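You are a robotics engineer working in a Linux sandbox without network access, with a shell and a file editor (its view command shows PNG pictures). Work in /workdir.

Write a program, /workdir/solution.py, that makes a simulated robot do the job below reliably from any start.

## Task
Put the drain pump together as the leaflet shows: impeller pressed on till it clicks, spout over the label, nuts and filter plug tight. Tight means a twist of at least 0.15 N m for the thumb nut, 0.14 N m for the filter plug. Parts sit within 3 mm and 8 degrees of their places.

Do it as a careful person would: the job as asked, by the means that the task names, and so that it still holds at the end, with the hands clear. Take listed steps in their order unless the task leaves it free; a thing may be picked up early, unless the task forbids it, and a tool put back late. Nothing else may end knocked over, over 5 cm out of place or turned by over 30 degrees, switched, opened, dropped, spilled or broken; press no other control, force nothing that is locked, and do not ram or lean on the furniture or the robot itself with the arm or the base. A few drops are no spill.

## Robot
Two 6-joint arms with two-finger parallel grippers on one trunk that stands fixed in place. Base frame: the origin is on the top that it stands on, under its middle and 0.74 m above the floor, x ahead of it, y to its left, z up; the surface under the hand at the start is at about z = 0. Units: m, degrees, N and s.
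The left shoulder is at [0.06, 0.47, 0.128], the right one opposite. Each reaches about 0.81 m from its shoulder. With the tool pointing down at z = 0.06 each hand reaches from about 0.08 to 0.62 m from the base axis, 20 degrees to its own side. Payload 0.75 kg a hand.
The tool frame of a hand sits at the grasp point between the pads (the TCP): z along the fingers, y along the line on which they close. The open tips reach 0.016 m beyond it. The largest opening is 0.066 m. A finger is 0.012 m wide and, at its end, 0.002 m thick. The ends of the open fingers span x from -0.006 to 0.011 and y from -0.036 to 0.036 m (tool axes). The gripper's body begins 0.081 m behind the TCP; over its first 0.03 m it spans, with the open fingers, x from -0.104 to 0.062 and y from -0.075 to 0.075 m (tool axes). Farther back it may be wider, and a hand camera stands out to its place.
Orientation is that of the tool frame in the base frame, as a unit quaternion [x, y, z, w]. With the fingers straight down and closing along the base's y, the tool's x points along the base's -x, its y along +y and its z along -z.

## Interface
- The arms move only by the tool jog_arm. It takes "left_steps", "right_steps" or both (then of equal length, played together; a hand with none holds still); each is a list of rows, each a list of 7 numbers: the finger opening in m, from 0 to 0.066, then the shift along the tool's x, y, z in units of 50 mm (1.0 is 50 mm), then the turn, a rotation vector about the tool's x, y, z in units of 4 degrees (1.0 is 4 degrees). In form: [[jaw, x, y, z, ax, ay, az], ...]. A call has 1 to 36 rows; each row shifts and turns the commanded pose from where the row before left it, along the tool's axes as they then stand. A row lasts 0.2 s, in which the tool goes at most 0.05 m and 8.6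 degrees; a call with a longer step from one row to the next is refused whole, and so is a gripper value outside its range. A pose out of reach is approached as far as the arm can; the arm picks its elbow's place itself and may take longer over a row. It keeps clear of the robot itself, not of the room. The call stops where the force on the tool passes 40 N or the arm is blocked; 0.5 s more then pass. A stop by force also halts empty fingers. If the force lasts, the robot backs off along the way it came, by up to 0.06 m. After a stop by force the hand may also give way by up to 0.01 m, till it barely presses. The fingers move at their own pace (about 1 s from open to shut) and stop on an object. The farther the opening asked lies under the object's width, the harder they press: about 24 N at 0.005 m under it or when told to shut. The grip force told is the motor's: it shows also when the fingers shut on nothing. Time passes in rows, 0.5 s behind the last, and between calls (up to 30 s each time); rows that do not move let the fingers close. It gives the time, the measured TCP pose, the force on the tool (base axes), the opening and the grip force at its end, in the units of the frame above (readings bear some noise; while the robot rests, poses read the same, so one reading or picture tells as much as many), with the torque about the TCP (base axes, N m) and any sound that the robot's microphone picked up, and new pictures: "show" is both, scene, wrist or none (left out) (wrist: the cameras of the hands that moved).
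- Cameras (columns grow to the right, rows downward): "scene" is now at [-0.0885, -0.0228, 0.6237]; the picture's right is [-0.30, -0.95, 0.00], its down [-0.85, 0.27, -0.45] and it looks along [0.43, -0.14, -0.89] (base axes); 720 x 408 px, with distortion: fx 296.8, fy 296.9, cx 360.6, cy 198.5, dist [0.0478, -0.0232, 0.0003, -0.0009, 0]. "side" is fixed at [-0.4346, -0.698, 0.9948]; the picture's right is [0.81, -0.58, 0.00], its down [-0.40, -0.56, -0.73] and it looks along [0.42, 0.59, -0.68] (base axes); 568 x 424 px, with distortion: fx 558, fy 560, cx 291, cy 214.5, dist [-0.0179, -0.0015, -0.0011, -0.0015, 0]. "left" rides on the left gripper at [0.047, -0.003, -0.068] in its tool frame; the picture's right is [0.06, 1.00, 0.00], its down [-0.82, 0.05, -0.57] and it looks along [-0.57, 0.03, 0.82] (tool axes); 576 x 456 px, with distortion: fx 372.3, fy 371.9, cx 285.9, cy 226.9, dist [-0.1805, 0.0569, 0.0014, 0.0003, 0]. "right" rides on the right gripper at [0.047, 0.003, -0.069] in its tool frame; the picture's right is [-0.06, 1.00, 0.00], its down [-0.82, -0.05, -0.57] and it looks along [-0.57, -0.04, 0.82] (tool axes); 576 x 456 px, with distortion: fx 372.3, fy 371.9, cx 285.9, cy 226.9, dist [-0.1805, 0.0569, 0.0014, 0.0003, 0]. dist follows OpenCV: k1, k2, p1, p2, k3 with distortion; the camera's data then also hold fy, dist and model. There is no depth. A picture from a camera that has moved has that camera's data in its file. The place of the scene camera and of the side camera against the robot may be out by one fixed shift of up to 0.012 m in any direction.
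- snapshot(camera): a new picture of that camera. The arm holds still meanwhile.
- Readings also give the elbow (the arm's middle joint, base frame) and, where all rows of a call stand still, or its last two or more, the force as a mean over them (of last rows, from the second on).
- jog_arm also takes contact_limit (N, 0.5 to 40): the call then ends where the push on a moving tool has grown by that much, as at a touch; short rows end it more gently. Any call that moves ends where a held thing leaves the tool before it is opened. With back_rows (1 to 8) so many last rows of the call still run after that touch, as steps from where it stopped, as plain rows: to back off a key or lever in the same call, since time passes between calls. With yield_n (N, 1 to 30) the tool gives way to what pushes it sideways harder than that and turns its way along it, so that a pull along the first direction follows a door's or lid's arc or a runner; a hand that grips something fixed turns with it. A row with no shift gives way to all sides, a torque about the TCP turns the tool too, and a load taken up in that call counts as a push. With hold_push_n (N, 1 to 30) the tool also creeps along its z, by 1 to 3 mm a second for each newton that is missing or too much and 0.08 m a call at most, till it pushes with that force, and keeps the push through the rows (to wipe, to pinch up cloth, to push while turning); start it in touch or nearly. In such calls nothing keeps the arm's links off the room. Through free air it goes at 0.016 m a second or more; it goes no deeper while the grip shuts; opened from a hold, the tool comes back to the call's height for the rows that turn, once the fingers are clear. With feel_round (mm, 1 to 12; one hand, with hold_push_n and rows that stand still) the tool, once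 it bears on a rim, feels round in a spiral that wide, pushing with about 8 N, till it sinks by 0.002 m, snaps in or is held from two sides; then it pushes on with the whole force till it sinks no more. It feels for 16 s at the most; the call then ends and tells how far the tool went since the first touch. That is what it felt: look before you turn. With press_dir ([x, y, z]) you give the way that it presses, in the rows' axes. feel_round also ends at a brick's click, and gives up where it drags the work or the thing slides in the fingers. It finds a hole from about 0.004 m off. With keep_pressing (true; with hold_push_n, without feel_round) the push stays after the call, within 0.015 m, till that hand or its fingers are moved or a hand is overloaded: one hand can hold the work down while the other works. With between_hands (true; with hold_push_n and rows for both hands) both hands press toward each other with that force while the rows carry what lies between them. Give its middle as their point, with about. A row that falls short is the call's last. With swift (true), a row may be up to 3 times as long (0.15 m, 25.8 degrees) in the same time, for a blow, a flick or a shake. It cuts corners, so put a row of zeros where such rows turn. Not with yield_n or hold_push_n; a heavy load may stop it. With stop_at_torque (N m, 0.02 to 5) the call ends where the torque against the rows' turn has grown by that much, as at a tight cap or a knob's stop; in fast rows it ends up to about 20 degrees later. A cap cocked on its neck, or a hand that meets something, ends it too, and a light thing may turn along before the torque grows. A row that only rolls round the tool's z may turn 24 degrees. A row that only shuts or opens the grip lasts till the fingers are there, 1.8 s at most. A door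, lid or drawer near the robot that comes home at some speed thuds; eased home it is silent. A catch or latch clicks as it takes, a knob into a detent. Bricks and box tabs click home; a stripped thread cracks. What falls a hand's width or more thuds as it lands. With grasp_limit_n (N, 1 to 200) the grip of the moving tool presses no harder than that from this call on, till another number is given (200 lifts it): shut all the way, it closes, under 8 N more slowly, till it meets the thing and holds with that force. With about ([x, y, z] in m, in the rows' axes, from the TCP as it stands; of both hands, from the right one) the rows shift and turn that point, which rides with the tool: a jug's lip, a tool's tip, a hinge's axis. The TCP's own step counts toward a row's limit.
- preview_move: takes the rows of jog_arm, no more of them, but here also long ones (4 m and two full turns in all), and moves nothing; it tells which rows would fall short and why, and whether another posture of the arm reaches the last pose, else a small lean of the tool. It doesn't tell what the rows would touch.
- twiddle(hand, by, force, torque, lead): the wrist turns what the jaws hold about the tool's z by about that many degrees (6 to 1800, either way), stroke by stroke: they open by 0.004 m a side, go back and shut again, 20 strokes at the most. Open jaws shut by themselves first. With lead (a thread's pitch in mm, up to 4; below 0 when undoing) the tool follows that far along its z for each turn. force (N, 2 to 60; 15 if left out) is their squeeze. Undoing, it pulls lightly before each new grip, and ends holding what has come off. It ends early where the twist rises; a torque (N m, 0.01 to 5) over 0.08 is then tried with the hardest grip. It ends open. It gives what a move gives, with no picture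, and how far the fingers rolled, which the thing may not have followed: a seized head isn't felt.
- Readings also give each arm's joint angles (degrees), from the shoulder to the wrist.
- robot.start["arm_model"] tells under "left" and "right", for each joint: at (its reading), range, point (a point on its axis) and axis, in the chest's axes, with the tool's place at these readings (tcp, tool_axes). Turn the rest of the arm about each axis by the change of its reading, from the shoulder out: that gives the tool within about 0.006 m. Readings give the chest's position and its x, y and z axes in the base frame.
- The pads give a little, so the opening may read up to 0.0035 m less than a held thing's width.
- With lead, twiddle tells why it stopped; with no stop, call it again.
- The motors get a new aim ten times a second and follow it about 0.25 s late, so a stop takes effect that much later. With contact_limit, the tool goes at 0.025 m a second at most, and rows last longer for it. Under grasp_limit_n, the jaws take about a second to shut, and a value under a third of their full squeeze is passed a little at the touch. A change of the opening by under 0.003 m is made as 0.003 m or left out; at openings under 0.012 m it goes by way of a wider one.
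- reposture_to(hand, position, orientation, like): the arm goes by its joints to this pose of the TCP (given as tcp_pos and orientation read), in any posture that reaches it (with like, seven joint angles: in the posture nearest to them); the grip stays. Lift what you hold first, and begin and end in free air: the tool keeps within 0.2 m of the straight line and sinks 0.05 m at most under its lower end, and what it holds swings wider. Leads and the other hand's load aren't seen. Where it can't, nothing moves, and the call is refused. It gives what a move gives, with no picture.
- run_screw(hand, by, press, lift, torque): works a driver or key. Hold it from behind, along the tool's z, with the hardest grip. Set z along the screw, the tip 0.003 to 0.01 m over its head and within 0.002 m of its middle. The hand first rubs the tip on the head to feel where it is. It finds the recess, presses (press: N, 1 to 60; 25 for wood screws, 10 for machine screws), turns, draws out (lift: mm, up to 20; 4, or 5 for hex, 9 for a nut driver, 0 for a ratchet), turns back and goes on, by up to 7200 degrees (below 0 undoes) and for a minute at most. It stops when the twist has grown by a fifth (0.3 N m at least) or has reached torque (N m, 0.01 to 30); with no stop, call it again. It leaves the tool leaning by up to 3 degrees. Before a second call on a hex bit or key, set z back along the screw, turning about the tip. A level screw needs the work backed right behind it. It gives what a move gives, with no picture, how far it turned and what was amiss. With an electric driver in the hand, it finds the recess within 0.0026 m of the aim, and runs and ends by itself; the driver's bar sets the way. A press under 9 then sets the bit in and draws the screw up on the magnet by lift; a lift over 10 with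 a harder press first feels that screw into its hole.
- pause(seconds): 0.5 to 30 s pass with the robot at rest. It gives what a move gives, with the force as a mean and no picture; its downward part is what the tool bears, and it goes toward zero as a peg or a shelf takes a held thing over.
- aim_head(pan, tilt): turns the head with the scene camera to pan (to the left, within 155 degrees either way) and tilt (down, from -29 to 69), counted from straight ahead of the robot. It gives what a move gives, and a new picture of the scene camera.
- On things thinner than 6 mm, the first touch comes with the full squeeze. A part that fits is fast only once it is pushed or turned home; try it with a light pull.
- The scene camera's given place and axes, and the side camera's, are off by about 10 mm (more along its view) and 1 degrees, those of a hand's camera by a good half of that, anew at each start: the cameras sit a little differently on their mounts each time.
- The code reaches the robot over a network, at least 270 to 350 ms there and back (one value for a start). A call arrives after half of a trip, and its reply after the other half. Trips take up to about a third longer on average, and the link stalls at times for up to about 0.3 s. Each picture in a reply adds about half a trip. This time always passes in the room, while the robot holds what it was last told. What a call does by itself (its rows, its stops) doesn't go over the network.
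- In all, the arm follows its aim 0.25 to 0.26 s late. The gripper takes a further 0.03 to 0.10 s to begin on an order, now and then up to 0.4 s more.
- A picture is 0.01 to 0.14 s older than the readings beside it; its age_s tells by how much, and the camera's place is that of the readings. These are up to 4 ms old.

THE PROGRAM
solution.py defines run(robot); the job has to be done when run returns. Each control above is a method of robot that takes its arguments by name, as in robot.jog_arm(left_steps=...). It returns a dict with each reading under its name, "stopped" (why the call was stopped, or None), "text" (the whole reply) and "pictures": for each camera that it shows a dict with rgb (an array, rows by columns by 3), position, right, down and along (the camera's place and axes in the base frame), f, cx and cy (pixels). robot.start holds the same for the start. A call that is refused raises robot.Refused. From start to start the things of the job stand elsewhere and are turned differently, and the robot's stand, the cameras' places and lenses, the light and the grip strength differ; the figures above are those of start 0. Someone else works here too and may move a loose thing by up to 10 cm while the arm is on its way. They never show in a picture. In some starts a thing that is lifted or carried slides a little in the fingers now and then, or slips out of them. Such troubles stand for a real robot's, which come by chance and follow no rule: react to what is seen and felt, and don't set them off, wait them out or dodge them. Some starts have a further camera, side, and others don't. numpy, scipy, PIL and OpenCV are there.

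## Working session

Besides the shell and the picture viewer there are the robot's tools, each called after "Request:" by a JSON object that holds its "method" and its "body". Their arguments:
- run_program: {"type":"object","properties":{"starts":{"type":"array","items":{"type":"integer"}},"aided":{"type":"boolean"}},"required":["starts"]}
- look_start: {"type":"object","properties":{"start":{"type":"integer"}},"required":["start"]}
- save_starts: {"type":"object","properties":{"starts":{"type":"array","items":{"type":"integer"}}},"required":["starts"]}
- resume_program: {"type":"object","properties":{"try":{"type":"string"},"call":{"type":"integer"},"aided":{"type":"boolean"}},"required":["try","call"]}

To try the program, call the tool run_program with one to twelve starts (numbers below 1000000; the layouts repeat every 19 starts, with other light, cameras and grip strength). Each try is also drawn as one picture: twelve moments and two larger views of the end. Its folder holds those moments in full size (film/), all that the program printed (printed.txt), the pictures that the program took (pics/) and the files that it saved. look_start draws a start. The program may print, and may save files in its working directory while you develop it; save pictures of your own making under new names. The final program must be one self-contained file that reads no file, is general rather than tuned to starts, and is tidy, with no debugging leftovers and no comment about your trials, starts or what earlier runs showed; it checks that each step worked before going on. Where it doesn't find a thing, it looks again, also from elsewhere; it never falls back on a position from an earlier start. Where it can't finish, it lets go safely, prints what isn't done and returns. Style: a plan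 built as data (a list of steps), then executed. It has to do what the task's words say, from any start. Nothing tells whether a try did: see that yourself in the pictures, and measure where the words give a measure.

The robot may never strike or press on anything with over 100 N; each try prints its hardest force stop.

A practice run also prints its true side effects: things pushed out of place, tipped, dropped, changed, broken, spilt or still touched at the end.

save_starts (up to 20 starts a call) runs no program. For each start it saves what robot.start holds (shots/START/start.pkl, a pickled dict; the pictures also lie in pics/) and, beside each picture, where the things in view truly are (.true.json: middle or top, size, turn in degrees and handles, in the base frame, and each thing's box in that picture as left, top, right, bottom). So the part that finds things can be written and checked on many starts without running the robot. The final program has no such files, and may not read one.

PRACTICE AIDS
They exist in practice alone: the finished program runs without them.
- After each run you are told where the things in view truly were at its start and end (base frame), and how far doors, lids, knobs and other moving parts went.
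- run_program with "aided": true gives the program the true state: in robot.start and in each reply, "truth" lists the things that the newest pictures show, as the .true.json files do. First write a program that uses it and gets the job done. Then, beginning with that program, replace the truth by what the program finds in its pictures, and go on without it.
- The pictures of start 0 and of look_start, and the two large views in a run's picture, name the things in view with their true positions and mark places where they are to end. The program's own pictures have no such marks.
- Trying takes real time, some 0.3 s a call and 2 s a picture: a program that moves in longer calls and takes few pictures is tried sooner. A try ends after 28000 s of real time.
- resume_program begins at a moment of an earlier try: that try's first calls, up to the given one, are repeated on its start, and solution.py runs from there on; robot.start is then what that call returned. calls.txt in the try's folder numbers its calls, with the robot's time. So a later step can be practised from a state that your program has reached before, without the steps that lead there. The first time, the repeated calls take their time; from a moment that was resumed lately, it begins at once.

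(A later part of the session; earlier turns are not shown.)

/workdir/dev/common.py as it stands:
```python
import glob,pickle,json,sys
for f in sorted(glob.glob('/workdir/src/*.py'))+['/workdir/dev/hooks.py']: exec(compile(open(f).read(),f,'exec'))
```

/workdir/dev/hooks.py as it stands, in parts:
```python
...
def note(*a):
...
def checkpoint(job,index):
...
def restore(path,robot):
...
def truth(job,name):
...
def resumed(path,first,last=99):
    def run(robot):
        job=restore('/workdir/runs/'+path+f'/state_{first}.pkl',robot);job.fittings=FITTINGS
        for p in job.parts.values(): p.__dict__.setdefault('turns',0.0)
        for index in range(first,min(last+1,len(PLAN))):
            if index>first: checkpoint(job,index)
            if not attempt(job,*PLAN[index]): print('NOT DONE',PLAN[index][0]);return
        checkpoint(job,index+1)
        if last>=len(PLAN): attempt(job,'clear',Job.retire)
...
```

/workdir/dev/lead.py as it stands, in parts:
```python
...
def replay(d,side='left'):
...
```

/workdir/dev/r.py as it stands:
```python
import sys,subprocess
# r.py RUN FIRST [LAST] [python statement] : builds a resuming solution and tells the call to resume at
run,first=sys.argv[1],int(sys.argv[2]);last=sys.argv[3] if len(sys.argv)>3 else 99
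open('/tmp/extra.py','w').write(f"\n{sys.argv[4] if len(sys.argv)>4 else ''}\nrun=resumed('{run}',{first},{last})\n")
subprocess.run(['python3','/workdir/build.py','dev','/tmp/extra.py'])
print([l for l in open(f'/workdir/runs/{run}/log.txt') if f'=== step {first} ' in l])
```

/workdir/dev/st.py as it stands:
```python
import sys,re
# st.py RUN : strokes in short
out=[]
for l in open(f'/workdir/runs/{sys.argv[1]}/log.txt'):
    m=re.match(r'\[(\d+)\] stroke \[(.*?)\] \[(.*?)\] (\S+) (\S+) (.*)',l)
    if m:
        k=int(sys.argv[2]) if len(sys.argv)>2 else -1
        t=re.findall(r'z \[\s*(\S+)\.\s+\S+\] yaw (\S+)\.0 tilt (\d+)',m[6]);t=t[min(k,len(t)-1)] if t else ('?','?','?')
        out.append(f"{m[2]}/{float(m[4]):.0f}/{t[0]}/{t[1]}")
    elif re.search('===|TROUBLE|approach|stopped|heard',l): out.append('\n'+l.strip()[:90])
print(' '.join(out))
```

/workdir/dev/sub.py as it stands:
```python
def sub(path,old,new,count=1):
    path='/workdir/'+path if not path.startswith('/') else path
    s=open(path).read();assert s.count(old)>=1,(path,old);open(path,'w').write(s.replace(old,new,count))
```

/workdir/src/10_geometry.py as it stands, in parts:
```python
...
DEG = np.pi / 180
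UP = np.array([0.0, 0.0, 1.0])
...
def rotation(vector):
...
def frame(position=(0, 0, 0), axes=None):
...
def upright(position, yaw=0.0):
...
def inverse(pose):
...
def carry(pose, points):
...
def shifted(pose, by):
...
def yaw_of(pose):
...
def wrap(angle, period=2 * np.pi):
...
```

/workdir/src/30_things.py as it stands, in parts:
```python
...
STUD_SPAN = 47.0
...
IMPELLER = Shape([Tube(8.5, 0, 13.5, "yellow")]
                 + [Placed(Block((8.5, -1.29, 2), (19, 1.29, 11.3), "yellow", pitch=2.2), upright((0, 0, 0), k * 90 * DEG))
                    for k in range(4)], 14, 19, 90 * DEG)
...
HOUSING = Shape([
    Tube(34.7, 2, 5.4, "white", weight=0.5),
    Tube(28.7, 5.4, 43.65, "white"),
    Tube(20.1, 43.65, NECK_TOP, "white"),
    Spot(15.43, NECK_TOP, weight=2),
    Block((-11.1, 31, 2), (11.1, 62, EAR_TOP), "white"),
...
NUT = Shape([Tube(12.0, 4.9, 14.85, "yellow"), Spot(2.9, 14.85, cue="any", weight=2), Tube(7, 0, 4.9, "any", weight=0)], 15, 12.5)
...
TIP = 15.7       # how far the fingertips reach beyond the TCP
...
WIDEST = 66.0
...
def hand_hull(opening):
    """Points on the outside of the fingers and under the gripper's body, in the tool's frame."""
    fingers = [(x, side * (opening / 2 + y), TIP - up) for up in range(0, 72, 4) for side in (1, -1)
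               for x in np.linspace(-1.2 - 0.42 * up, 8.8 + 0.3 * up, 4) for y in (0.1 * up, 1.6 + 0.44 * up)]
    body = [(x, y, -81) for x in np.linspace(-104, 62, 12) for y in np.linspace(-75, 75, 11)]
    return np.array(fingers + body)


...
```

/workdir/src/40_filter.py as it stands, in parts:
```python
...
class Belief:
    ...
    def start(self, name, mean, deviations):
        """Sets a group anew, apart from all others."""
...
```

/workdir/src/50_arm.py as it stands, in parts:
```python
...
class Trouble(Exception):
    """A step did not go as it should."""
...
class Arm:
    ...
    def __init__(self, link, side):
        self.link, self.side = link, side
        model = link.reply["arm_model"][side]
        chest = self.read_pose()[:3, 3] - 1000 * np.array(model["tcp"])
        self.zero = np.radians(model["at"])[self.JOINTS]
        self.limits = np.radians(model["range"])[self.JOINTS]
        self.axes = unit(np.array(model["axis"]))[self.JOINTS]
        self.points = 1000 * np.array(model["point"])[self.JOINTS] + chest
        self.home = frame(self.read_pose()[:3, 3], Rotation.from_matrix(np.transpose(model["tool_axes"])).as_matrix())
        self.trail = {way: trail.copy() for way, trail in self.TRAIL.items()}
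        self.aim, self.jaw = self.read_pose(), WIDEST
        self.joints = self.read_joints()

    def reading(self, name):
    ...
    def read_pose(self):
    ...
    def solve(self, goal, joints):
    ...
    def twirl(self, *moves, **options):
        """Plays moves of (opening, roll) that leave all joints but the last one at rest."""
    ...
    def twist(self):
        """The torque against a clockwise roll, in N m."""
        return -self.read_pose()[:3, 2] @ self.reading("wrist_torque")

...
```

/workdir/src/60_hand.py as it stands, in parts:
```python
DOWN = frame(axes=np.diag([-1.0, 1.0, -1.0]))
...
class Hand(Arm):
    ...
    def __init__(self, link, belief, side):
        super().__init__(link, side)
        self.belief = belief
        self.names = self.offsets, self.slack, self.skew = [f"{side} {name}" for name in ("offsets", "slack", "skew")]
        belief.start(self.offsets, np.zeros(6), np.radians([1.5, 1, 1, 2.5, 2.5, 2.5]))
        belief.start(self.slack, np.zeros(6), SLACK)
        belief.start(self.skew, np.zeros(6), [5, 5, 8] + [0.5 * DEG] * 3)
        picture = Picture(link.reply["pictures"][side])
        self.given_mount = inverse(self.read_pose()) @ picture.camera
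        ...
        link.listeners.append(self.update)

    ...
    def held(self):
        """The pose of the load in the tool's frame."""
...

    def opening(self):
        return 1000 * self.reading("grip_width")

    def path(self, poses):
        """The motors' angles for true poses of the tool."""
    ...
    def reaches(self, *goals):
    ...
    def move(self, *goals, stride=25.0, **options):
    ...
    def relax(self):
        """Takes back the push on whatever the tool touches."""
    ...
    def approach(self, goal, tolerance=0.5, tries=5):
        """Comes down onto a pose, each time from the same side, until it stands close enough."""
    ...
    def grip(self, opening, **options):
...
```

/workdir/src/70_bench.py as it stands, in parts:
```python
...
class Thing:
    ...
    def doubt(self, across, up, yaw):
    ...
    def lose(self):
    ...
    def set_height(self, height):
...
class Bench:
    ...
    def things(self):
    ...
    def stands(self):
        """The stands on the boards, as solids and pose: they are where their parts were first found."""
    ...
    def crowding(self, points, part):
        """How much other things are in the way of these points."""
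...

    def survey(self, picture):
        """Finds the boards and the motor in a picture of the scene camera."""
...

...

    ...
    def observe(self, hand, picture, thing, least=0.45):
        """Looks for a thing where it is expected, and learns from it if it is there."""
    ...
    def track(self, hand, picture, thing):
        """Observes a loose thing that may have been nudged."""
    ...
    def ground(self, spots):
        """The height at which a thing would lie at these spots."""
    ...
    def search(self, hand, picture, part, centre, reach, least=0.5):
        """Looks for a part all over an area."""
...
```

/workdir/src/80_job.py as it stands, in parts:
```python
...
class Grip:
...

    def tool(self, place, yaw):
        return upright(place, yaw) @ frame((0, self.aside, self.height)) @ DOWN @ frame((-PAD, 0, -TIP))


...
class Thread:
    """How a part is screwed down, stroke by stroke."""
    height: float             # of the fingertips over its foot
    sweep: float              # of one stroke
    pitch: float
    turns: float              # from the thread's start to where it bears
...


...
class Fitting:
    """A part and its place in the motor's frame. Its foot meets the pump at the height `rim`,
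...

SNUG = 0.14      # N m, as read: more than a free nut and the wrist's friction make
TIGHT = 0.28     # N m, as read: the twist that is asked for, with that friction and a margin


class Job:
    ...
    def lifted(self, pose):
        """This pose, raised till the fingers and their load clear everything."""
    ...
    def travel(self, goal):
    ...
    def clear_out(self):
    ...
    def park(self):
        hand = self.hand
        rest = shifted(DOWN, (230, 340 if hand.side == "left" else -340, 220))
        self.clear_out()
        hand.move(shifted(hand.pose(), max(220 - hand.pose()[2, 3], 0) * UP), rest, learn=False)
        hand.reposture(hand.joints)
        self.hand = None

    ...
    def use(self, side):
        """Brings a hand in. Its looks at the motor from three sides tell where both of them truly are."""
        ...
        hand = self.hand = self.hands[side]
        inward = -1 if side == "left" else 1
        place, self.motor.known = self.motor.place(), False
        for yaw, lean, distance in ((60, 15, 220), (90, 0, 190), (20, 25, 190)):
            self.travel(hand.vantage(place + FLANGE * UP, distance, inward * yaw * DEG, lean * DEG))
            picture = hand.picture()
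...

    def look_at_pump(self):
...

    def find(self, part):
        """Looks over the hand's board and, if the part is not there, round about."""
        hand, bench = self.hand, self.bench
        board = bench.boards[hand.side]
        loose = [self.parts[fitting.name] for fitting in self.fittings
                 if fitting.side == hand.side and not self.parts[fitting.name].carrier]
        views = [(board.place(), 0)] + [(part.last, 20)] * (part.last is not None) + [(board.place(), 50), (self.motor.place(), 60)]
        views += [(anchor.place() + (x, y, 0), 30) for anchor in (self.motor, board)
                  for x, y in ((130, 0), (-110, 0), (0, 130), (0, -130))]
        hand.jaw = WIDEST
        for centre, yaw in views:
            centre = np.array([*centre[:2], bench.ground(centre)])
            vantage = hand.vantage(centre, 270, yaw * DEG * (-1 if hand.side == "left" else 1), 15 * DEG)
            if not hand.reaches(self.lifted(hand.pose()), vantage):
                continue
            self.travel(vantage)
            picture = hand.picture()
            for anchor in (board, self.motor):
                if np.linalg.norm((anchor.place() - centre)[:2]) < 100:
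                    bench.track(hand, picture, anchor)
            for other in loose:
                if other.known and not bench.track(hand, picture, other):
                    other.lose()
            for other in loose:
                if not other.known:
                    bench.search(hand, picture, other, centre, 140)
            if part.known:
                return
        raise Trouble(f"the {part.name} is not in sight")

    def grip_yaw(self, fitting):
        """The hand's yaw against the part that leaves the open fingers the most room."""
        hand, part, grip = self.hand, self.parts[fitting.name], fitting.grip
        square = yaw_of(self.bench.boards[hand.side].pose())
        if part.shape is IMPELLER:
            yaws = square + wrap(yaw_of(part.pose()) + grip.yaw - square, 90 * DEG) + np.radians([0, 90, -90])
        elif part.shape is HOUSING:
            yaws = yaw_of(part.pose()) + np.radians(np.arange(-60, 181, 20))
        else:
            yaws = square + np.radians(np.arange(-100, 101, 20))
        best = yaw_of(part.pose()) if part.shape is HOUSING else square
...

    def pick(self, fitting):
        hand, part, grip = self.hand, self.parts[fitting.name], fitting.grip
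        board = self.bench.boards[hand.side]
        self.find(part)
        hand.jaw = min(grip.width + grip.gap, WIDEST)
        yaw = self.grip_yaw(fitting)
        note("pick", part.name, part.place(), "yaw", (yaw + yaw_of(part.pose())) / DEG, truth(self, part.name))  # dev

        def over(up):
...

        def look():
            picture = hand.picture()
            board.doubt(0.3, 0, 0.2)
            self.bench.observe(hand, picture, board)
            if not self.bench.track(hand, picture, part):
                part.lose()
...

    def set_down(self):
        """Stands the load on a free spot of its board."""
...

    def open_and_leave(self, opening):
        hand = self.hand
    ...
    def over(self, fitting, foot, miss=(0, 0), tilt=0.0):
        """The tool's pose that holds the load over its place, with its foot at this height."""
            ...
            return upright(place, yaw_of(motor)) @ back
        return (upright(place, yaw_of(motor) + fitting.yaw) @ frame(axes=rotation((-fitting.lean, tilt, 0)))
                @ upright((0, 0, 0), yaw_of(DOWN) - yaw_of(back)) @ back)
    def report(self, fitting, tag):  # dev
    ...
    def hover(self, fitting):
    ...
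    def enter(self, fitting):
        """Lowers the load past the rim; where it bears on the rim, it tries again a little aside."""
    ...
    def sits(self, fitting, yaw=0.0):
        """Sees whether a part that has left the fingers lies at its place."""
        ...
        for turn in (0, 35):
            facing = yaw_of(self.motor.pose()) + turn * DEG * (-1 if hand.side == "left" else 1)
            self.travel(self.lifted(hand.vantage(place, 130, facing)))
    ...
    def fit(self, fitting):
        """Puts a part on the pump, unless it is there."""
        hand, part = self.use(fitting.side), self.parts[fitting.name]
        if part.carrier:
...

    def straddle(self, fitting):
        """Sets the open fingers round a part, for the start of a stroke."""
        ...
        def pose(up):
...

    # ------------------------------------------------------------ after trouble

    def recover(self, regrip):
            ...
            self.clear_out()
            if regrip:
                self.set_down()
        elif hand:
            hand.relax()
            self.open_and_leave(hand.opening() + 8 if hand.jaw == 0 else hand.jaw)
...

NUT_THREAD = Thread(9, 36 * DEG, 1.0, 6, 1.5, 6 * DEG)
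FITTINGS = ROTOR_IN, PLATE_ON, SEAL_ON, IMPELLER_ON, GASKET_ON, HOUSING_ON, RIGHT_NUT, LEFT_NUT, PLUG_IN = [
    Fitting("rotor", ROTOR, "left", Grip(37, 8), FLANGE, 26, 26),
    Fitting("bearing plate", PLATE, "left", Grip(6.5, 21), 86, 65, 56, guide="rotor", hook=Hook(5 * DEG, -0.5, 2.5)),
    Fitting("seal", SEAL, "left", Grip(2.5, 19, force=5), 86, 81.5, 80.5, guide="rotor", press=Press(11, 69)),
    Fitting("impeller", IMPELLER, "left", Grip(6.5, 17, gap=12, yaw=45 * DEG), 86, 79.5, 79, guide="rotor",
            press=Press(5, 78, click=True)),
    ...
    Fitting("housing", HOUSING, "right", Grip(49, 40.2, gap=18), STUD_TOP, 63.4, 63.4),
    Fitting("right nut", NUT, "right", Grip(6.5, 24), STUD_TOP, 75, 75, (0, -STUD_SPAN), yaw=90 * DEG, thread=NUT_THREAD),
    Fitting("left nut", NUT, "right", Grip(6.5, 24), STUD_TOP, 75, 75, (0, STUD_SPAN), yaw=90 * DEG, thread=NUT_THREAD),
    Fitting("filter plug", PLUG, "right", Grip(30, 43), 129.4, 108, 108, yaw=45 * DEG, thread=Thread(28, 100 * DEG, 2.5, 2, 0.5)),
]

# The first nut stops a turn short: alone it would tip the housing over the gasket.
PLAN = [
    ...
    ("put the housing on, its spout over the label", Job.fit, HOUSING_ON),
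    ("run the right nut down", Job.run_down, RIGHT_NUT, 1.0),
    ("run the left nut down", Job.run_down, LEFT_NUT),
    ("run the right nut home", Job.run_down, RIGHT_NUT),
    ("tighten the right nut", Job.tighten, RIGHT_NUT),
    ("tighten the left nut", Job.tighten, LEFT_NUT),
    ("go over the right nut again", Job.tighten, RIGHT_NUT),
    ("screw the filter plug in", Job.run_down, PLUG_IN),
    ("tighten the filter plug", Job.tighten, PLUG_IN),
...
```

```bash
cd /workdir
python3 - <<'E'
exec(open('/workdir/dev/sub.py').read())
J='src/80_job.py'
s=open(J).read()
a=s.index('    def straddle(self, fitting):');b=s.index('    # ------------------------------------------------------------ after trouble')
s=s[:a]+'''    def stroke_start(self, fitting, up=0.0):
        thread = fitting.thread
        foot = fitting.seat - thread.pitch * min(self.parts[fitting.name].turns, thread.turns)
        place = carry(self.motor.pose(), (*fitting.at, foot + thread.height + up))
        return (upright(place, yaw_of(self.motor.pose()) + thread.yaw) @ frame(axes=rotation((0, -thread.lean, 0)))
                @ DOWN @ upright((0, 0, 0), -thread.sweep / 2) @ frame((-thread.off, 0, -TIP)))

    def straddle(self, fitting):
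        """Sets the open fingers round a part, for the start of a stroke."""
        hand = self.hand
        hand.jaw = fitting.grip.width + 8
        if np.linalg.norm((hand.pose() - self.stroke_start(fitting))[:3, 3]) > 8:
            self.travel(self.lifted(self.stroke_start(fitting)))
            self.look_at_pump()
            hand.move(self.stroke_start(fitting, fitting.shape.height - fitting.thread.height + 5), stride=6)
        self.look_at_pump()
        hand.approach(self.stroke_start(fitting), 0.8)
        hand.relax()

    def stroke(self, fitting, steps, force, limit):
        """One stroke. It is cut short where the twist passes the limit, and tells whether it was."""
        hand, part, thread = self.hand, self.parts[fitting.name], fitting.thread
        wide, turned, tight = hand.jaw, 0.0, False
        twists = []  # dev
        while turned < 0.999 * thread.sweep and not tight:
            hand.twirl((0, 0), (0, thread.sweep / steps), (0, 0), grasp_limit_n=force)
            turned, twist, width = turned + thread.sweep / steps, hand.twist(), hand.opening()
            twists.append(twist)  # dev
            if twist > limit:
                hand.twirl((0, 0))
                tight = (twist + hand.twist()) / 2 > limit
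        torque = hand.reading("wrist_torque")  # dev
        hand.twirl((wide, 0), (wide, -turned))
        hand.drag = max(hand.drag - 0.1 * (hand.twist() + 2 * hand.drag), 0)
        note("stroke", np.array(twists), torque, width, part.turns, truth(self, part.name), truth(self, "housing")[-7:], truth(self, "motor")[-17:], "drag", hand.drag)  # dev
        if abs(width - fitting.grip.width) > 4:
            if not self.sits(fitting):
                raise Trouble(f"the {part.name} is gone")
            raise Trouble(f"the fingers have not closed on the {part.name}")
        part.turns += 0.94 * turned / (360 * DEG)
        part.set_height(fitting.seat - thread.pitch * min(part.turns, thread.turns))
        return tight

    def strokes(self, fitting, *how):
        """Makes one stroke after the other, and sets the hand anew now and then or where it has crept."""
        hand = self.use(fitting.thread.side)
        while True:
            self.straddle(fitting)
            for _ in range(14):
                yield self.stroke(fitting, *how)
                if np.linalg.norm((hand.pose() - self.stroke_start(fitting))[:3, 3]) > 3.5:
                    break

    def run_down(self, fitting):
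        """Puts a part on and screws it down lightly, till shortly before it bears."""
        part = self.parts[fitting.name]
        if not part.carrier:
            self.fit(fitting)
        for _ in self.strokes(fitting, 1, 8, np.inf):
            if part.turns > fitting.thread.turns - 0.55:
                return

    def tighten(self, fitting):
        """Screws on with the hardest grip, till two strokes meet the full twist."""
        part, count = self.parts[fitting.name], 0
        end = part.turns + fitting.thread.turns / 2
        for tight in self.strokes(fitting, round(fitting.thread.sweep / (6 * DEG)), 200, TIGHT):
            count += tight
            if count == 2:
                return
            if part.turns > end:
                raise Trouble(f"the {part.name} does not get tight")

'''+s[b:]
open(J,'w').write(s)
sub(J,'''    """How a part is screwed down, stroke by stroke."""
''','''    """How a part is screwed down, stroke by stroke."""
    side: str
    yaw: float                # of the hand against the motor
''')
sub(J,'''SNUG = 0.14      # N m, as read: more than a free nut and the wrist's friction make
TIGHT = 0.28     # N m, as read: the twist that is asked for, with that friction and a margin
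''','''TIGHT = 0.26     # N m: the twist that is asked for, and a margin for the noise of its reading
''')
sub(J,'''NUT_THREAD = Thread(9, 36 * DEG, 1.0, 6, 1.5, 6 * DEG)
''','''NUT_THREAD = 7.5, 36 * DEG, 1.0, 5.9, 1.5, 6 * DEG
''')
sub(J,'''(0, -STUD_SPAN), yaw=90 * DEG, thread=NUT_THREAD),''','''(0, -STUD_SPAN), yaw=90 * DEG,
            thread=Thread("right", 90 * DEG, *NUT_THREAD)),''')
sub(J,'''(0, STUD_SPAN), yaw=90 * DEG, thread=NUT_THREAD),''','''(0, STUD_SPAN), yaw=90 * DEG,
            thread=Thread("left", -90 * DEG, *NUT_THREAD)),''')
sub(J,''' yaw=45 * DEG, thread=Thread(28, 100 * DEG, 2.5, 2, 0.5)),''',''' yaw=45 * DEG,
            thread=Thread("right", 45 * DEG, 29, 100 * DEG, 2.5, 2, 0.5)),''')
sub(J,'''# The first nut stops a turn short: alone it would tip the housing over the gasket.''','''# Both nuts are run down before either is tightened: one alone would tip the housing over the gasket.''')
sub(J,'''    ("run the right nut down", Job.run_down, RIGHT_NUT, 1.0),
    ("run the left nut down", Job.run_down, LEFT_NUT),
    ("run the right nut home", Job.run_down, RIGHT_NUT),
    ("tighten the right nut", Job.tighten, RIGHT_NUT),
    ("tighten the left nut", Job.tighten, LEFT_NUT),
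    ("go over the right nut again", Job.tighten, RIGHT_NUT),
''','''    ("run the right nut down", Job.run_down, RIGHT_NUT),
    ("run the left nut down", Job.run_down, LEFT_NUT),
    ("tighten the left nut", Job.tighten, LEFT_NUT),
    ("tighten the right nut", Job.tighten, RIGHT_NUT),
    ("go over the left nut again", Job.tighten, LEFT_NUT),
''')
sub('src/50_arm.py','''        return -self.read_pose()[:3, 2] @ self.reading("wrist_torque")''','''        return -self.read_pose()[:3, 2] @ self.reading("wrist_torque") - self.drag''')
sub('src/50_arm.py','''        """The torque against a clockwise roll, in N m."""''','''        """The torque against a clockwise roll beyond the wrist's own drag, in N m."""''')
sub('src/50_arm.py','''        self.aim, self.jaw = self.read_pose(), WIDEST
''','''        self.aim, self.jaw, self.drag = self.read_pose(), WIDEST, 0.02
''')
sub('dev/hooks.py',"        for p in job.parts.values()","        for h in job.hands.values(): h.__dict__.setdefault('drag',0.02)\n        for p in job.parts.values()")
E
python3 dev/r.py 030_start7 7 11
```

```text
1756 lines
['[130] === step 7 call 490 t 762.80\n']
```

Request:
{"method": "resume_program", "body": {"try": "030_start7", "call": 490, "aided": true}}

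```text
start 7: the program ran to its end; ended at 1965 s after 669 calls; force stops 0; side effects: none; picture: runs/034_start7/film.png
truly, at the start (base frame, m): pump motor middle [0.193, 0.0, 0.044], turned -96.0 degrees; rotor middle [0.23, 0.15, 0.041], turned -90.0 degrees; bearing plate middle [0.13, 0.26, 0.018], turned -90.0 degrees; shaft seal middle [0.13, 0.2, 0.016], turned -90.0 degrees; gasket ring middle [0.23, 0.245, 0.022], turned -90.0 degrees; pump housing middle [0.244, -0.261, 0.044], turned -86.0 degrees; impeller middle [0.13, 0.14, 0.018], turned -90.0 degrees; thumb nut middle [0.141, -0.248, 0.019], turned 4.0 degrees; thumb nut middle [0.145, -0.303, 0.019], turned 4.0 degrees; filter plug middle [0.141, -0.183, 0.036], turned 4.0 degrees; pump leaflet middle [0.407, 0.34, 0.133], turned -90.0 degrees; rotor board middle [0.18, 0.2, 0.012], turned -90.0 degrees; housing board middle [0.195, -0.235, 0.021], turned -86.0 degrees
truly, at the end (base frame, m): pump motor middle [0.193, -0.001, 0.044], turned -97.0 degrees; gasket ring middle [0.193, 0.0, 0.059], turned 174.0 degrees; pump housing middle [0.183, 0.001, 0.095], turned -96.0 degrees; impeller middle [0.194, -0.001, 0.085], turned -142.0 degrees; thumb nut middle [0.188, -0.048, 0.076], turned 87.0 degrees; thumb nut middle [0.199, 0.046, 0.076], turned 7.0 degrees; filter plug middle [0.142, -0.183, 0.036], turned 4.0 degrees; rotor board middle [0.18, 0.2, 0.012], turned -90.0 degrees; housing board middle [0.195, -0.235, 0.021], turned -86.0 degrees; pump leaflet middle [0.407, 0.34, 0.133], turned -90.0 degrees
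restored 762.8 763.1
run the left nut down: the right arm cannot reach a pose
run the left nut down: the right arm cannot reach a pose
run the left nut down: the right arm cannot reach a pose
run the left nut down: the right arm cannot reach a pose
run the left nut down: the right arm cannot reach a pose
```

```bash
cd /workdir && python3 dev/st.py 034_start7 | tail -32 | cut -c1-330;  python3 dev/st.py 034_start7 0 | grep -A6 "step 10" | cut -c1-330; grep -B8 TROUBLE runs/034_start7/log.txt | head -24 | cut -c1-150
```

```text
[21] approach 3 [ 0.21  0.69 -0.05] 
[32] approach 1 [ 0.97 -1.65 -3.39] 
[36] approach 1 [-0.55 -0.57  0.72] 
[40] approach 1 [ 0.17  0.15 -0.34] 
[58] approach 1 [-0.05 -0.59 -0.27] -0.01/23/75/46 -0.01/24/75/10 0./25/75/-25 0.01/24/75/-55 0.05/23/74/-90 0.02/24/74/-127 -0.02/25/74/-162 0./24/74/166 0.03/23/74/134 0.03/24/74/96 0.04/24/74/60 0.04/24/74/26 -0.02/23/74/0 0.04/24/74/-39 
[91] approach 1 [-0.11 -0.37  0.55] 0.02/24/74/-75 -0.02/24/73/-107 0.08/23/73/-136 -0.01/24/73/-174 0.07/24/73/151 -0./24/73/118 0.1/23/73/89 0.06/24/73/53 0.06/25/73/18 0.02/24/73/-7 0.06/23/73/-45 0.05/24/72/-81 0.04/25/72/-116 -0.01/24/72/-143 
[132] approach 5 [1.24 0.05 2.61] 0.01/23/72/180 0./24/72/143 0.02/24/72/107 0.04/24/72/73 0.01/23/72/44 0.05/24/72/7 0.02/25/72/-28 -0.01/24/72/-58 0.02/23/71/-91 
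[161] approach 4 [ 0.   -0.19 -0.23] 0.05/24/71/-129 0./24/71/-165 0.01/24/71/161 0.03/23/71/134 -0.01/24/71/97 -0./25/71/61 0.01/24/71/29 0.06/23/71/-1 0.03/24/71/-38 -0./24/70/-76 0.02/24/70/-110 0.02/23/70/-137 0.07/24/70/-173 0.05/25/70/151 
[198] approach 3 [-0.53 -0.05  0.26] 0.02/24/70/119 0.04/23/70/89 0.03/24/70/51 0.04/25/70/16 0.05/25/70/-17 0.08/23/70/-46 
[211] === step 8 call 701 t 1166.50 
[222] approach 1 [ 0.14  0.   -0.08] 
[234] approach 5 [ 0.96  0.23 -0.04] 
[245] approach 1 [1.23 0.49 1.46] 
[249] approach 1 [ 0.41 -0.41 -1.3 ] 
[261] approach 5 [1.29 0.63 1.92] 
[272] TROUBLE run the left nut down the right arm cannot reach a pose 
[276] TROUBLE run the left nut down the right arm cannot reach a pose 
[280] TROUBLE run the left nut down the right arm cannot reach a pose 
[284] TROUBLE run the left nut down the right arm cannot reach a pose 
[288] TROUBLE run the left nut down the right arm cannot reach a pose 
[311] approach 1 [0.6  0.16 0.36] 0.07/23/75/44 0.07/24/75/8 0.02/24/75/-27 0.04/23/75/-50 0.04/23/75/-88 0.02/24/74/-123 0.04/24/74/-158 0.05/23/74/180 0.04/24/74/143 -0.01/25/74/110 -0./23/74/89 0.05/24/74/52 0.03/25/74/18 0.01/23/74/-6 
[350] approach 4 [ 0.6  -0.08  0.5 ] 0.05/23/74/-44 0.06/24/74/-79 0.06/24/73/-113 0.04/23/73/-136 0.03/24/73/-172 -0.01/24/73/152 0.05/24/73/121 0.05/23/73/89 0.04/24/73/53 0.04/24/73/18 0.04/24/73/-11 0.06/23/73/-46 0.06/24/73/-82 0.04/25/72/-116 
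[389] approach 4 [ 0.1   0.36 -0.55] 0.03/24/72/-141 0.05/23/72/-179 0.08/24/72/146 0.04/24/72/112 0.03/23/72/89 0.07/24/72/53 0.05/25/72/19 -0.03/23/72/-6 0.05/23/72/-43 0.01/24/72/-79 0.04/24/71/-113 0.03/23/71/-136 0.04/24/71/-172 0.03/25/71/154 
[422] approach 1 [ 0.1   0.62 -0.32] 0.07/24/71/124 0.04/23/71/89 0.03/24/71/53 0.04/25/71/19 0.03/24/71/-11 0.08/23/71/-46 0.04/24/71/-82 0.03/25/70/-116 0.03/23/70/-138 0.05/24/70/-175 0.03/24/70/151 0.04/24/70/119 0.03/23/70/89 0.04/24/70/52 
[457] approach 2 [-0.16  0.02 -0.48] -0.01/25/70/18 
[460] === step 9 call 950 t 1630.10 
[464] approach 1 [-0.03  0.41  0.62] 0.03 0.07 0.03 0.08 0.04 0.09/24/70/-15 0.05 0.04 0.03 0.05 0.08 0.08/22/70/-47 0.03 0.05 0.04 0.03 0.04 0.06/22/70/-88 0.05 0.06 0.04 0.06 0.05 0.05/23/69/-126 0.02 0.06 0.02 0.03 0.04 0.04/24/69/-161 0.03 0.05 0.09 0.06 0.06 0.05/23/69/167 0.02 0.03 0.03 0.05 0.06 0.06/22/69/133 0.03 0.06 0
[553] === step 10 call 1043 t 1769.60 
[573] approach 1 [-0.16 -0.23 -1.28] 0.02 0.02 0.03 0.01 0.02 0.11/23/69/5 -0.01  0.    0.04  0.07  0.08  0.08/24/69/7 0.03 0.02 0.03 0.04 0.11 0.08/24/69/7 -0.    0.06  0.09  0.11  0.13  0.06/22/69/7 0.02 0.07 0.07 0.06 0.05 0.11/23/69/7 0.07 0.11 0.15 0.16 0.2  0.24/24/69/7 0.02 0.06 0.2  0.24 0.3  0.36/22/69/7 0.31/24/69/7 
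[628] === step 11 call 1118 t 1893.00 
[654] approach 4 [-0.37  0.61 -0.02] 0.25 0.13 0.06 0.01 0.33/22/69/7 0.22 0.14 0.07 0.03 0.32/22/69/7 
[669] === step 12 call 1159 t 1964.70
[553] === step 10 call 1043 t 1769.60 
[573] approach 1 [-0.16 -0.23 -1.28] 0.02 0.02 0.03 0.01 0.02 0.11/23/69/-86 -0.01  0.    0.04  0.07  0.08  0.08/24/69/-121 0.03 0.02 0.03 0.04 0.11 0.08/24/69/-155 -0.    0.06  0.09  0.11  0.13  0.06/22/69/179 0.02 0.07 0.07 0.06 0.05 0.11/23/69/142 0.07 0.11 0.15 0.16 0.2  0.24/24/69/110 0.02 0.06 0.2  0.24 0.3  0.36/22/69/91 
[628] === step 11 call 1118 t 1893.00 
[654] approach 4 [-0.37  0.61 -0.02] 0.25 0.13 0.06 0.01 0.33/22/69/87 0.22 0.14 0.07 0.03 0.32/22/69/87 
[669] === step 12 call 1159 t 1964.70
[264] held left nut q 0.47 0.66 score 0.47 0.64
[264]    slip [-0.28 -0.15  0.32  0.05 -0.01  0.06] guise [ 0.04 -0.1  -0.14 -0.5   0.33 -0.  ]  
[264] enter load [ 5.54 45.74 78.72] tilt [0.19 0.12] F [0.4, 2.5, 1.8] w 23.90 TRUE rel [ -5. -47.] z [70. 85.] yaw -46.0 tilt 0 | TRUE rel [ 4. 46.]
[265] lower 0 load [ 5.68 46.17 74.92] tilt [0.17 0.02] F [-0.4, -4.6, 7.8] w 23.90 TRUE rel [ -5. -47.] z [70. 85.] yaw -46.0 tilt 0 | TRUE rel [ 4. 
[271] see motor q 0.75 seen 1.00 d [-0.11 -0.54 -0.33 -0.2   0.05  0.06] 
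[271] askew left nut q 0.69 seen 1.00
[271] placed left nut [ 0.82  0.71 -1.56  6.77 -0.56  0.05] TRUE rel [ -5. -47.] z [70. 85.] yaw -46.0 tilt 0 | TRUE rel [ 5. 47.] z [75. 90.] yaw 84.
[271] see left nut q 0.60 seen 1.00 d [ 0.81  0.49  0.42 -0.14  0.15  0.  ] 
[272] TROUBLE run the left nut down the right arm cannot reach a pose
[276] TROUBLE run the left nut down the right arm cannot reach a pose
[280] TROUBLE run the left nut down the right arm cannot reach a pose
[284] TROUBLE run the left nut down the right arm cannot reach a pose
[288] TROUBLE run the left nut down the right arm cannot reach a pose
```

```bash
cd /workdir && cat > /tmp/d4.py <<'E'
exec(open('/workdir/dev/replay.py').read())
def maxz(h,xy,yaw,lean=0):
    best=0;q=h.joints
    for z in range(60,320,5):
        try: q=h.solve(upright((*xy,z),yaw)@frame(axes=rotation((0,lean,0)))@DOWN,q);best=z
        except Trouble:
            if best: break
    return best
for s in range(19):
    d=pickle.load(open(f'/workdir/shots/{s}/start.pkl','rb'))
    class R: start=d
    job=Job(R,FITTINGS);T={t['name']:t for t in json.load(open(f'/workdir/shots/{s}/pics/000_scene.true.json'))['things']}
    m=upright([*(1000*np.array(T['pump motor']['centre'][:2])),0],(T['pump motor']['yaw']+90)*DEG);y=yaw_of(m)
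    r,l=job.hands['right'],job.hands['left']
    P=lambda *p: carry(m,(*p,0))[:2]
    print(s,m[:2,3].round(),round(y/DEG),'R axis',maxz(r,P(0,0),y),'R lstud',maxz(r,P(0,47),y+90*DEG),'L axis',maxz(l,P(0,0),y),'L gasket',maxz(l,P(31,0),y-90*DEG),'boards',[np.round(T[k]['centre'][:2],2).tolist() for k in ('rotor board','housing board') if k in T],'leaf',T.get('pump leaflet',{}).get('centre'))
E
python3 /tmp/d4.py
```

```text
0 [190. -32.] -11 R axis 315 R lstud 265 L axis 240 L gasket 215 boards [[0.18, 0.2], [0.18, -0.24]] leaf [0.403, 0.309, 0.133]
1 [127.  25.] -11 R axis 270 R lstud 185 L axis 315 L gasket 315 boards [[0.13, 0.25], [0.14, -0.19]] leaf [0.387, 0.336, 0.133]
2 [130.  36.] -4 R axis 250 R lstud 160 L axis 315 L gasket 315 boards [[0.13, 0.25], [0.14, -0.19]] leaf [0.367, 0.316, 0.133]
3 [241.  32.] 20 R axis 215 R lstud 130 L axis 305 L gasket 300 boards [[0.28, 0.25], [0.29, -0.19]] leaf [0.496, 0.403, 0.133]
4 [194.  39.] 18 R axis 225 R lstud 140 L axis 315 L gasket 315 boards [[0.23, 0.25], [0.24, -0.18]] leaf [0.464, 0.383, 0.133]
5 [284.  20.] -7 R axis 205 R lstud 85 L axis 265 L gasket 235 boards [[0.28, 0.25], [0.28, -0.19]] leaf [0.508, 0.398, 0.133]
6 [138.  23.] 7 R axis 270 R lstud 190 L axis 315 L gasket 315 boards [[0.13, 0.25], [0.15, -0.18]] leaf [0.364, 0.336, 0.133]
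7 [193.   0.] -6 R axis 285 R lstud 210 L axis 285 L gasket 265 boards [[0.18, 0.2], [0.2, -0.24]] leaf [0.407, 0.34, 0.133]
8 [258.  23.] 10 R axis 215 R lstud 125 L axis 285 L gasket 270 boards [[0.28, 0.24], [0.29, -0.19]] leaf [0.5, 0.397, 0.133]
9 [134.  25.] -16 R axis 265 R lstud 185 L axis 315 L gasket 310 boards [[0.13, 0.25], [0.13, -0.19]] leaf [0.365, 0.345, 0.133]
10 [134.  20.] -17 R axis 275 R lstud 195 L axis 315 L gasket 305 boards [[0.13, 0.25], [0.13, -0.19]] leaf [0.381, 0.369, 0.133]
11 [140.  19.] -10 R axis 275 R lstud 195 L axis 315 L gasket 305 boards [[0.13, 0.25], [0.13, -0.19]] leaf [0.395, 0.349, 0.133]
12 [140.  38.] 19 R axis 245 R lstud 165 L axis 315 L gasket 315 boards [[0.13, 0.25], [0.15, -0.18]] leaf [0.366, 0.359, 0.133]
13 [137.  47.] 10 R axis 230 R lstud 140 L axis 315 L gasket 315 boards [[0.13, 0.25], [0.13, -0.19]] leaf [0.386, 0.355, 0.133]
14 [123.  48.] -2 R axis 235 R lstud 135 L axis 315 L gasket 315 boards [[0.13, 0.25], [0.14, -0.2]] leaf [0.36, 0.323, 0.133]
15 [140.  45.] 11 R axis 235 R lstud 140 L axis 315 L gasket 315 boards [[0.13, 0.25], [0.14, -0.18]] leaf [0.357, 0.338, 0.133]
16 [195. -18.] 7 R axis 305 R lstud 245 L axis 260 L gasket 250 boards [[0.17, 0.19], [0.18, -0.24]] leaf [0.391, 0.33, 0.133]
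17 [226.  37.] -12 R axis 215 R lstud 100 L axis 315 L gasket 295 boards [[0.28, 0.25], [0.28, -0.18]] leaf [0.504, 0.401, 0.133]
18 [142.  51.] 1 R axis 225 R lstud 120 L axis 315 L gasket 315 boards [[0.13, 0.25], [0.15, -0.18]] leaf [0.348, 0.345, 0.133]
```

```bash
cd /workdir && python3 - <<'E'
import cv2,numpy as np
ims=[cv2.imread(f'shots/{s}/pics/000_scene.png') for s in (1,5,16,17)]
cv2.imwrite('pics/m.png',np.vstack([np.hstack(ims[:2]),np.hstack(ims[2:])]))
E
```

```text
(no output)
```

View /workdir/pics/m.png

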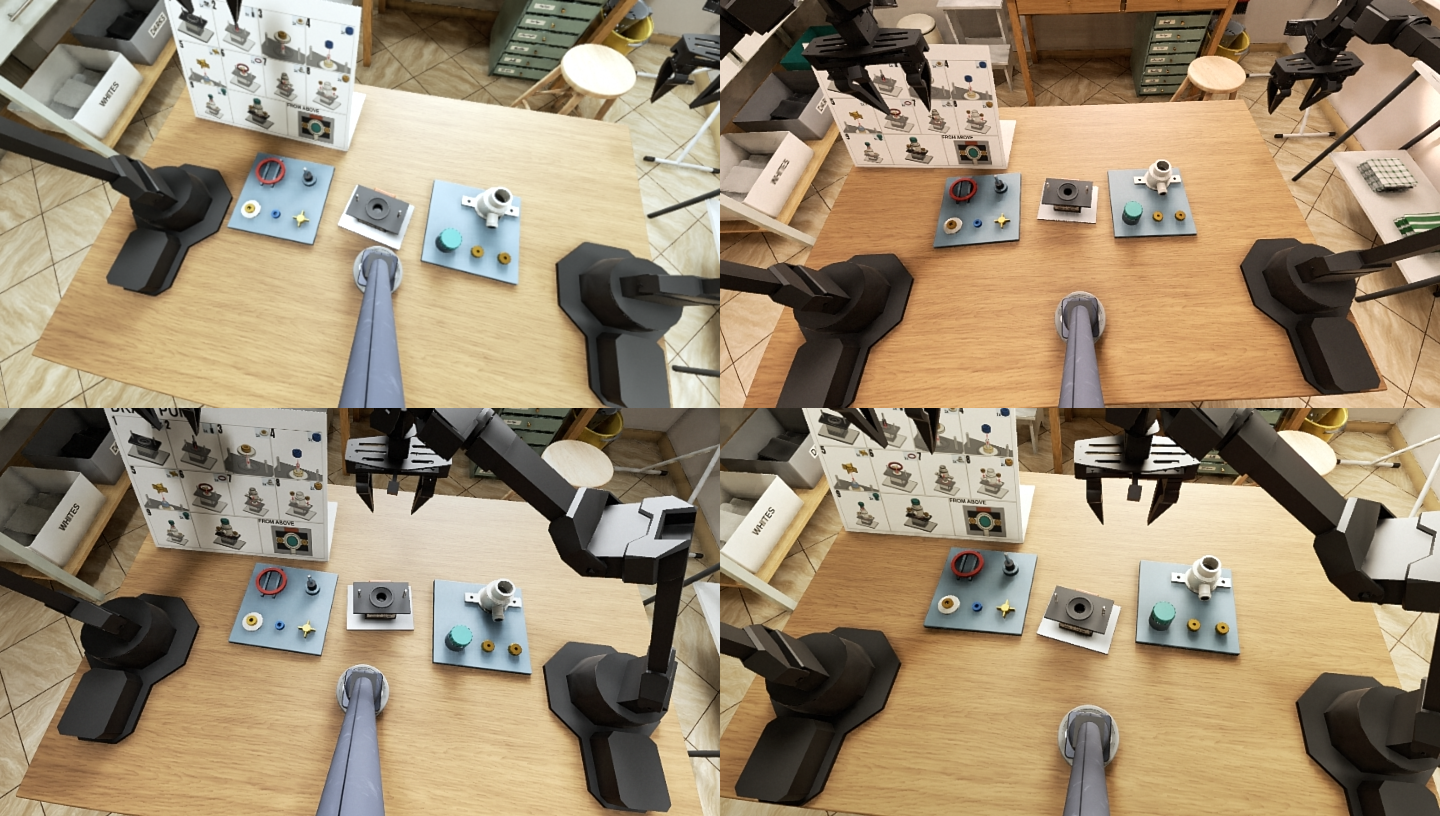

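```bash
cd /workdir
python3 - <<'E'
exec(open('/workdir/dev/sub.py').read())
J='src/80_job.py'
s=open(J).read()
a=s.index('    def find(self, part):');b=s.index('    def pick(self, fitting):')
s=s[:a]+'''    def find(self, part):
        """Looks where the part should be and, if it is not there, round about."""
        hand, bench = self.hand, self.bench
        board = bench.boards[hand.side]
        loose = [self.parts[fitting.name] for fitting in self.fittings
                 if fitting.board == hand.side and not self.parts[fitting.name].carrier or fitting.name == part.name]
        views = [(board.place(), 0), (board.place(), 50), (self.motor.place(), 60)]
        if part.last is not None:
            views.insert(0, (part.last, 60))
        views += [(anchor.place() + (x, y, 0), 30) for anchor in (self.motor, board)
                  for x, y in ((130, 0), (-110, 0), (0, 130), (0, -130))]
        hand.jaw = WIDEST
        for centre, yaw in views:
            centre = np.array([*centre[:2], bench.ground(centre)])
            vantage = hand.vantage(centre, 270, hand.inward * yaw * DEG, 15 * DEG)
            if not hand.reaches(self.lifted(hand.pose()), vantage):
                continue
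            self.travel(vantage)
            picture = hand.picture()
            for anchor in (board, self.motor):
                if np.linalg.norm((anchor.place() - centre)[:2]) < 140:
                    bench.track(hand, picture, anchor)
            for other in loose:
                if other.known and not bench.track(hand, picture, other):
                    other.lose()
            for other in loose:
                if not other.known:
                    bench.search(hand, picture, other, centre, 140)
            if part.known:
                return
        raise Trouble(f"the {part.name} is not in sight")

    def roomiest(self, fitting, place, yaws, best):
        """Of these yaws of the hand at a part, the one that leaves it the most room, and is near the best."""
        hand, hull = self.hand, hand_hull(fitting.grip.opening())

        def cost(yaw):
            tool = fitting.grip.tool(place, yaw)
            return (self.bench.crowding(carry(tool, hull), self.parts[fitting.name]) + abs(wrap(yaw - best))
                    + 100 * (not hand.reaches(self.lifted(hand.pose()), self.lifted(tool), tool)))

        return min(yaws, key=cost)

    def grip_yaw(self, fitting):
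        """The yaw of the hand against the part."""
        part = self.parts[fitting.name]
        own, best = yaw_of(part.pose()), yaw_of(self.bench.boards[self.hand.side].pose())
        if part.shape is IMPELLER:
            yaws = best + wrap(own + fitting.grip.yaw - best, 90 * DEG) + np.radians([0, 90, -90])
        elif part.shape is HOUSING:
            yaws, best = own + np.radians(np.arange(-60, 181, 20)), own
        else:
            yaws = best + np.radians(np.arange(-105, 106, 15))
        return self.roomiest(fitting, part.place(), yaws, best) - own

'''+s[b:]
a=s.index('    def set_down(self):');b=s.index('    def open_and_leave(')
s=s[:a]+'''    def set_down(self, fitting, spot):
        hand, back = self.hand, inverse(self.hand.held())
        spot = np.array([*spot[:2], self.bench.ground(spot)])
        yaw = self.roomiest(fitting, spot, np.radians(np.arange(-90, 91, 30)), 0)
        goal = upright(spot, yaw + yaw_of(DOWN) - yaw_of(back)) @ back
        self.travel(shifted(goal, 12 * UP))
        hand.move(shifted(goal, -0.5 * UP), stride=1.5, learn=False)
        hand.relax()
        self.open_and_leave(hand.opening() + 10)

    def pass_over(self, fitting):
        """Stands a part on the table, before or behind the motor, where the other hand reaches it."""
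        if not self.use(fitting.board).load:
            self.pick(fitting)
        x = self.motor.place()[0]
        self.set_down(fitting, np.array([x + np.copysign(108, 215 - x), 0, 0]))

'''+s[b:]
open(J,'w').write(s)
sub(J,'''    def tool(self, place, yaw):''','''    def opening(self):
        return min(self.width + self.gap, WIDEST)

    def tool(self, place, yaw):''')
sub(J,'hand.jaw = min(grip.width + grip.gap, WIDEST)','hand.jaw = grip.opening()')
sub(J,'''            board.doubt(0.3, 0, 0.2)
            self.bench.observe(hand, picture, board)
''','''            anchor.doubt(0.3, 0, 0.2)
            self.bench.observe(hand, picture, anchor)
''')
sub(J,'''        board = self.bench.boards[hand.side]
        self.find(part)
''','''        self.find(part)
        anchor = min((self.motor, self.bench.boards[hand.side]), key=lambda thing: np.linalg.norm(thing.place() - part.place()))
''')
sub(J,'''    side: str
    grip: Grip
''','''    board: str                # on which it lies at first
    side: str                 # of the hand that puts it on
    grip: Grip
''')
s=open(J).read()
import re
s=re.sub(r'(Fitting\("[a-z ]+", [A-Z]+, )("left"|"right"), ',r'\1\2, \2, ',s)
open(J,'w').write(s)
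sub(J,'Fitting("left nut", NUT, "right", "right"','Fitting("left nut", NUT, "right", "left"')
sub(J,'''    side: str
    yaw: float                # of the hand against the motor
''','')
sub(J,'''(0, -STUD_SPAN), yaw=90 * DEG,
            thread=Thread("right", 90 * DEG, *NUT_THREAD)),''','''(0, -STUD_SPAN), yaw=90 * DEG, thread=NUT_THREAD),''')
sub(J,'''(0, STUD_SPAN), yaw=90 * DEG,
            thread=Thread("left", -90 * DEG, *NUT_THREAD)),''','''(0, STUD_SPAN), yaw=-90 * DEG, thread=NUT_THREAD),''')
sub(J,'''NUT_THREAD = 7.5, 36 * DEG, 1.0, 5.9, 1.5, 6 * DEG
''','''NUT_THREAD = Thread(7.5, 36 * DEG, 1.0, 5.9, 1.5, 6 * DEG)
''')
sub(J,'''Thread("right", 45 * DEG, 29,''','''Thread(29,''')
sub(J,'+ thread.yaw)','+ fitting.yaw)')
sub(J,'self.use(fitting.thread.side)','self.use(fitting.side)')
sub(J,'''    ("run the left nut down", Job.run_down, LEFT_NUT),
''','''    ("pass the left nut to the left hand", Job.pass_over, LEFT_NUT),
    ("run the left nut down", Job.run_down, LEFT_NUT),
''')
sub(J,'''        inward = -1 if side == "left" else 1
''','')
sub(J,'inward * yaw * DEG, lean','hand.inward * yaw * DEG, lean')
sub(J,'turn * DEG * (-1 if hand.side == "left" else 1)','hand.inward * turn * DEG')
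sub(J,'''(230, 340 if hand.side == "left" else -340, 220))
        self.clear_out()
        hand.move(shifted(hand.pose(), max(220 - hand.pose()[2, 3], 0) * UP), rest, learn=False)
''','''(230, -340 * hand.inward, 220))
        self.clear_out()
        hand.move(rest, learn=False)
''')
sub(J,'''            if regrip:
                self.set_down()
''','''            if regrip:
                fitting = next(fitting for fitting in self.fittings if fitting.name == hand.load.name)
                self.set_down(fitting, self.bench.free_spot(hand.side))
''')
sub('src/70_bench.py','''    def survey(self, picture):''','''    def free_spot(self, side):
        """The spot of a board that is farthest from everything on it."""
        taken = [(thing.place(), thing.shape.radius) for thing in self.things()]
        taken += [(pose[:3, 3], solids[0].radius) for solids, pose in self.stands()]
        spots = carry(self.boards[side].pose(), [(x, y, 0) for x in range(-60, 61, 20) for y in range(-60, 61, 20)])
        return max(spots, key=lambda spot: min(np.linalg.norm((spot - place)[:2]) - radius for place, radius in taken))

    def survey(self, picture):''')
sub('src/60_hand.py','''        self.belief = belief
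        self.names''','''        self.belief, self.inward = belief, -1 if side == "left" else 1
        self.names''')
sub('src/30_things.py','''    return np.array(fingers + body)''','''    camera = [(x, y, -58) for x in (35, 50, 65) for y in (-18, 0, 18)]
    return np.array(fingers + body + camera)''')
sub('src/30_things.py','''"""Points on the outside of the fingers and under the gripper's body, in the tool's frame."""''','''"""Points on the outside of the fingers and under the gripper's body and camera, in the tool's frame."""''')
sub('dev/hooks.py',"h.__dict__.setdefault('drag',0.02)","h.__dict__.setdefault('drag',0.02);h.inward=-1 if h.side=='left' else 1")
E
grep -n "Fitting(" src/80_job.py | cut -c1-170
cat > dev/e10.py <<'E'

def run(robot):
    job=restore('/workdir/runs/034_start7/state_12.pkl',robot);job.fittings=FITTINGS
    for h in job.hands.values(): h.inward=-1 if h.side=='left' else 1
    f=PLUG_IN;hand=job.use('right')
    job.pick(f);job.hover(f);checkpoint(job,20)
    job.enter(f);push=0
    for k in range(14):
        before=hand.foot()
        hand.move(job.over(f,before-4),stride=1.5,learn=False,push=push);job.report(f,'down')
        if hand.foot()>before-1.5: push+=2
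        if push>3: break
    hand.relax();job.look_at_pump();job.report(f,'rest');checkpoint(job,21)
E
python3 build.py dev dev/e10.py
```

```text
497:    Fitting("rotor", ROTOR, "left", "left", Grip(37, 8), FLANGE, 26, 26),
498:    Fitting("bearing plate", PLATE, "left", "left", Grip(6.5, 21), 86, 65, 56, guide="rotor", hook=Hook(5 * DEG, -0.5, 2.5)),
499:    Fitting("seal", SEAL, "left", "left", Grip(2.5, 19, force=5), 86, 81.5, 80.5, guide="rotor", press=Press(11, 69)),
500:    Fitting("impeller", IMPELLER, "left", "left", Grip(6.5, 17, gap=12, yaw=45 * DEG), 86, 79.5, 79, guide="rotor",
502:    Fitting("gasket", GASKET, "left", "left", Grip(1.8, 7.4, force=20, aside=30.8), 63, 63, 55.6, yaw=-90 * DEG, lean=3 * DEG,
504:    Fitting("housing", HOUSING, "right", "right", Grip(49, 40.2, gap=18), STUD_TOP, 63.4, 63.4),
505:    Fitting("right nut", NUT, "right", "right", Grip(6.5, 24), STUD_TOP, 75, 75, (0, -STUD_SPAN), yaw=90 * DEG, thread=NUT_THREAD),
506:    Fitting("left nut", NUT, "right", "left", Grip(6.5, 24), STUD_TOP, 75, 75, (0, STUD_SPAN), yaw=-90 * DEG, thread=NUT_THREAD),
507:    Fitting("filter plug", PLUG, "right", "right", Grip(30, 43), 129.4, 108, 108, yaw=45 * DEG,
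1784 lines
```

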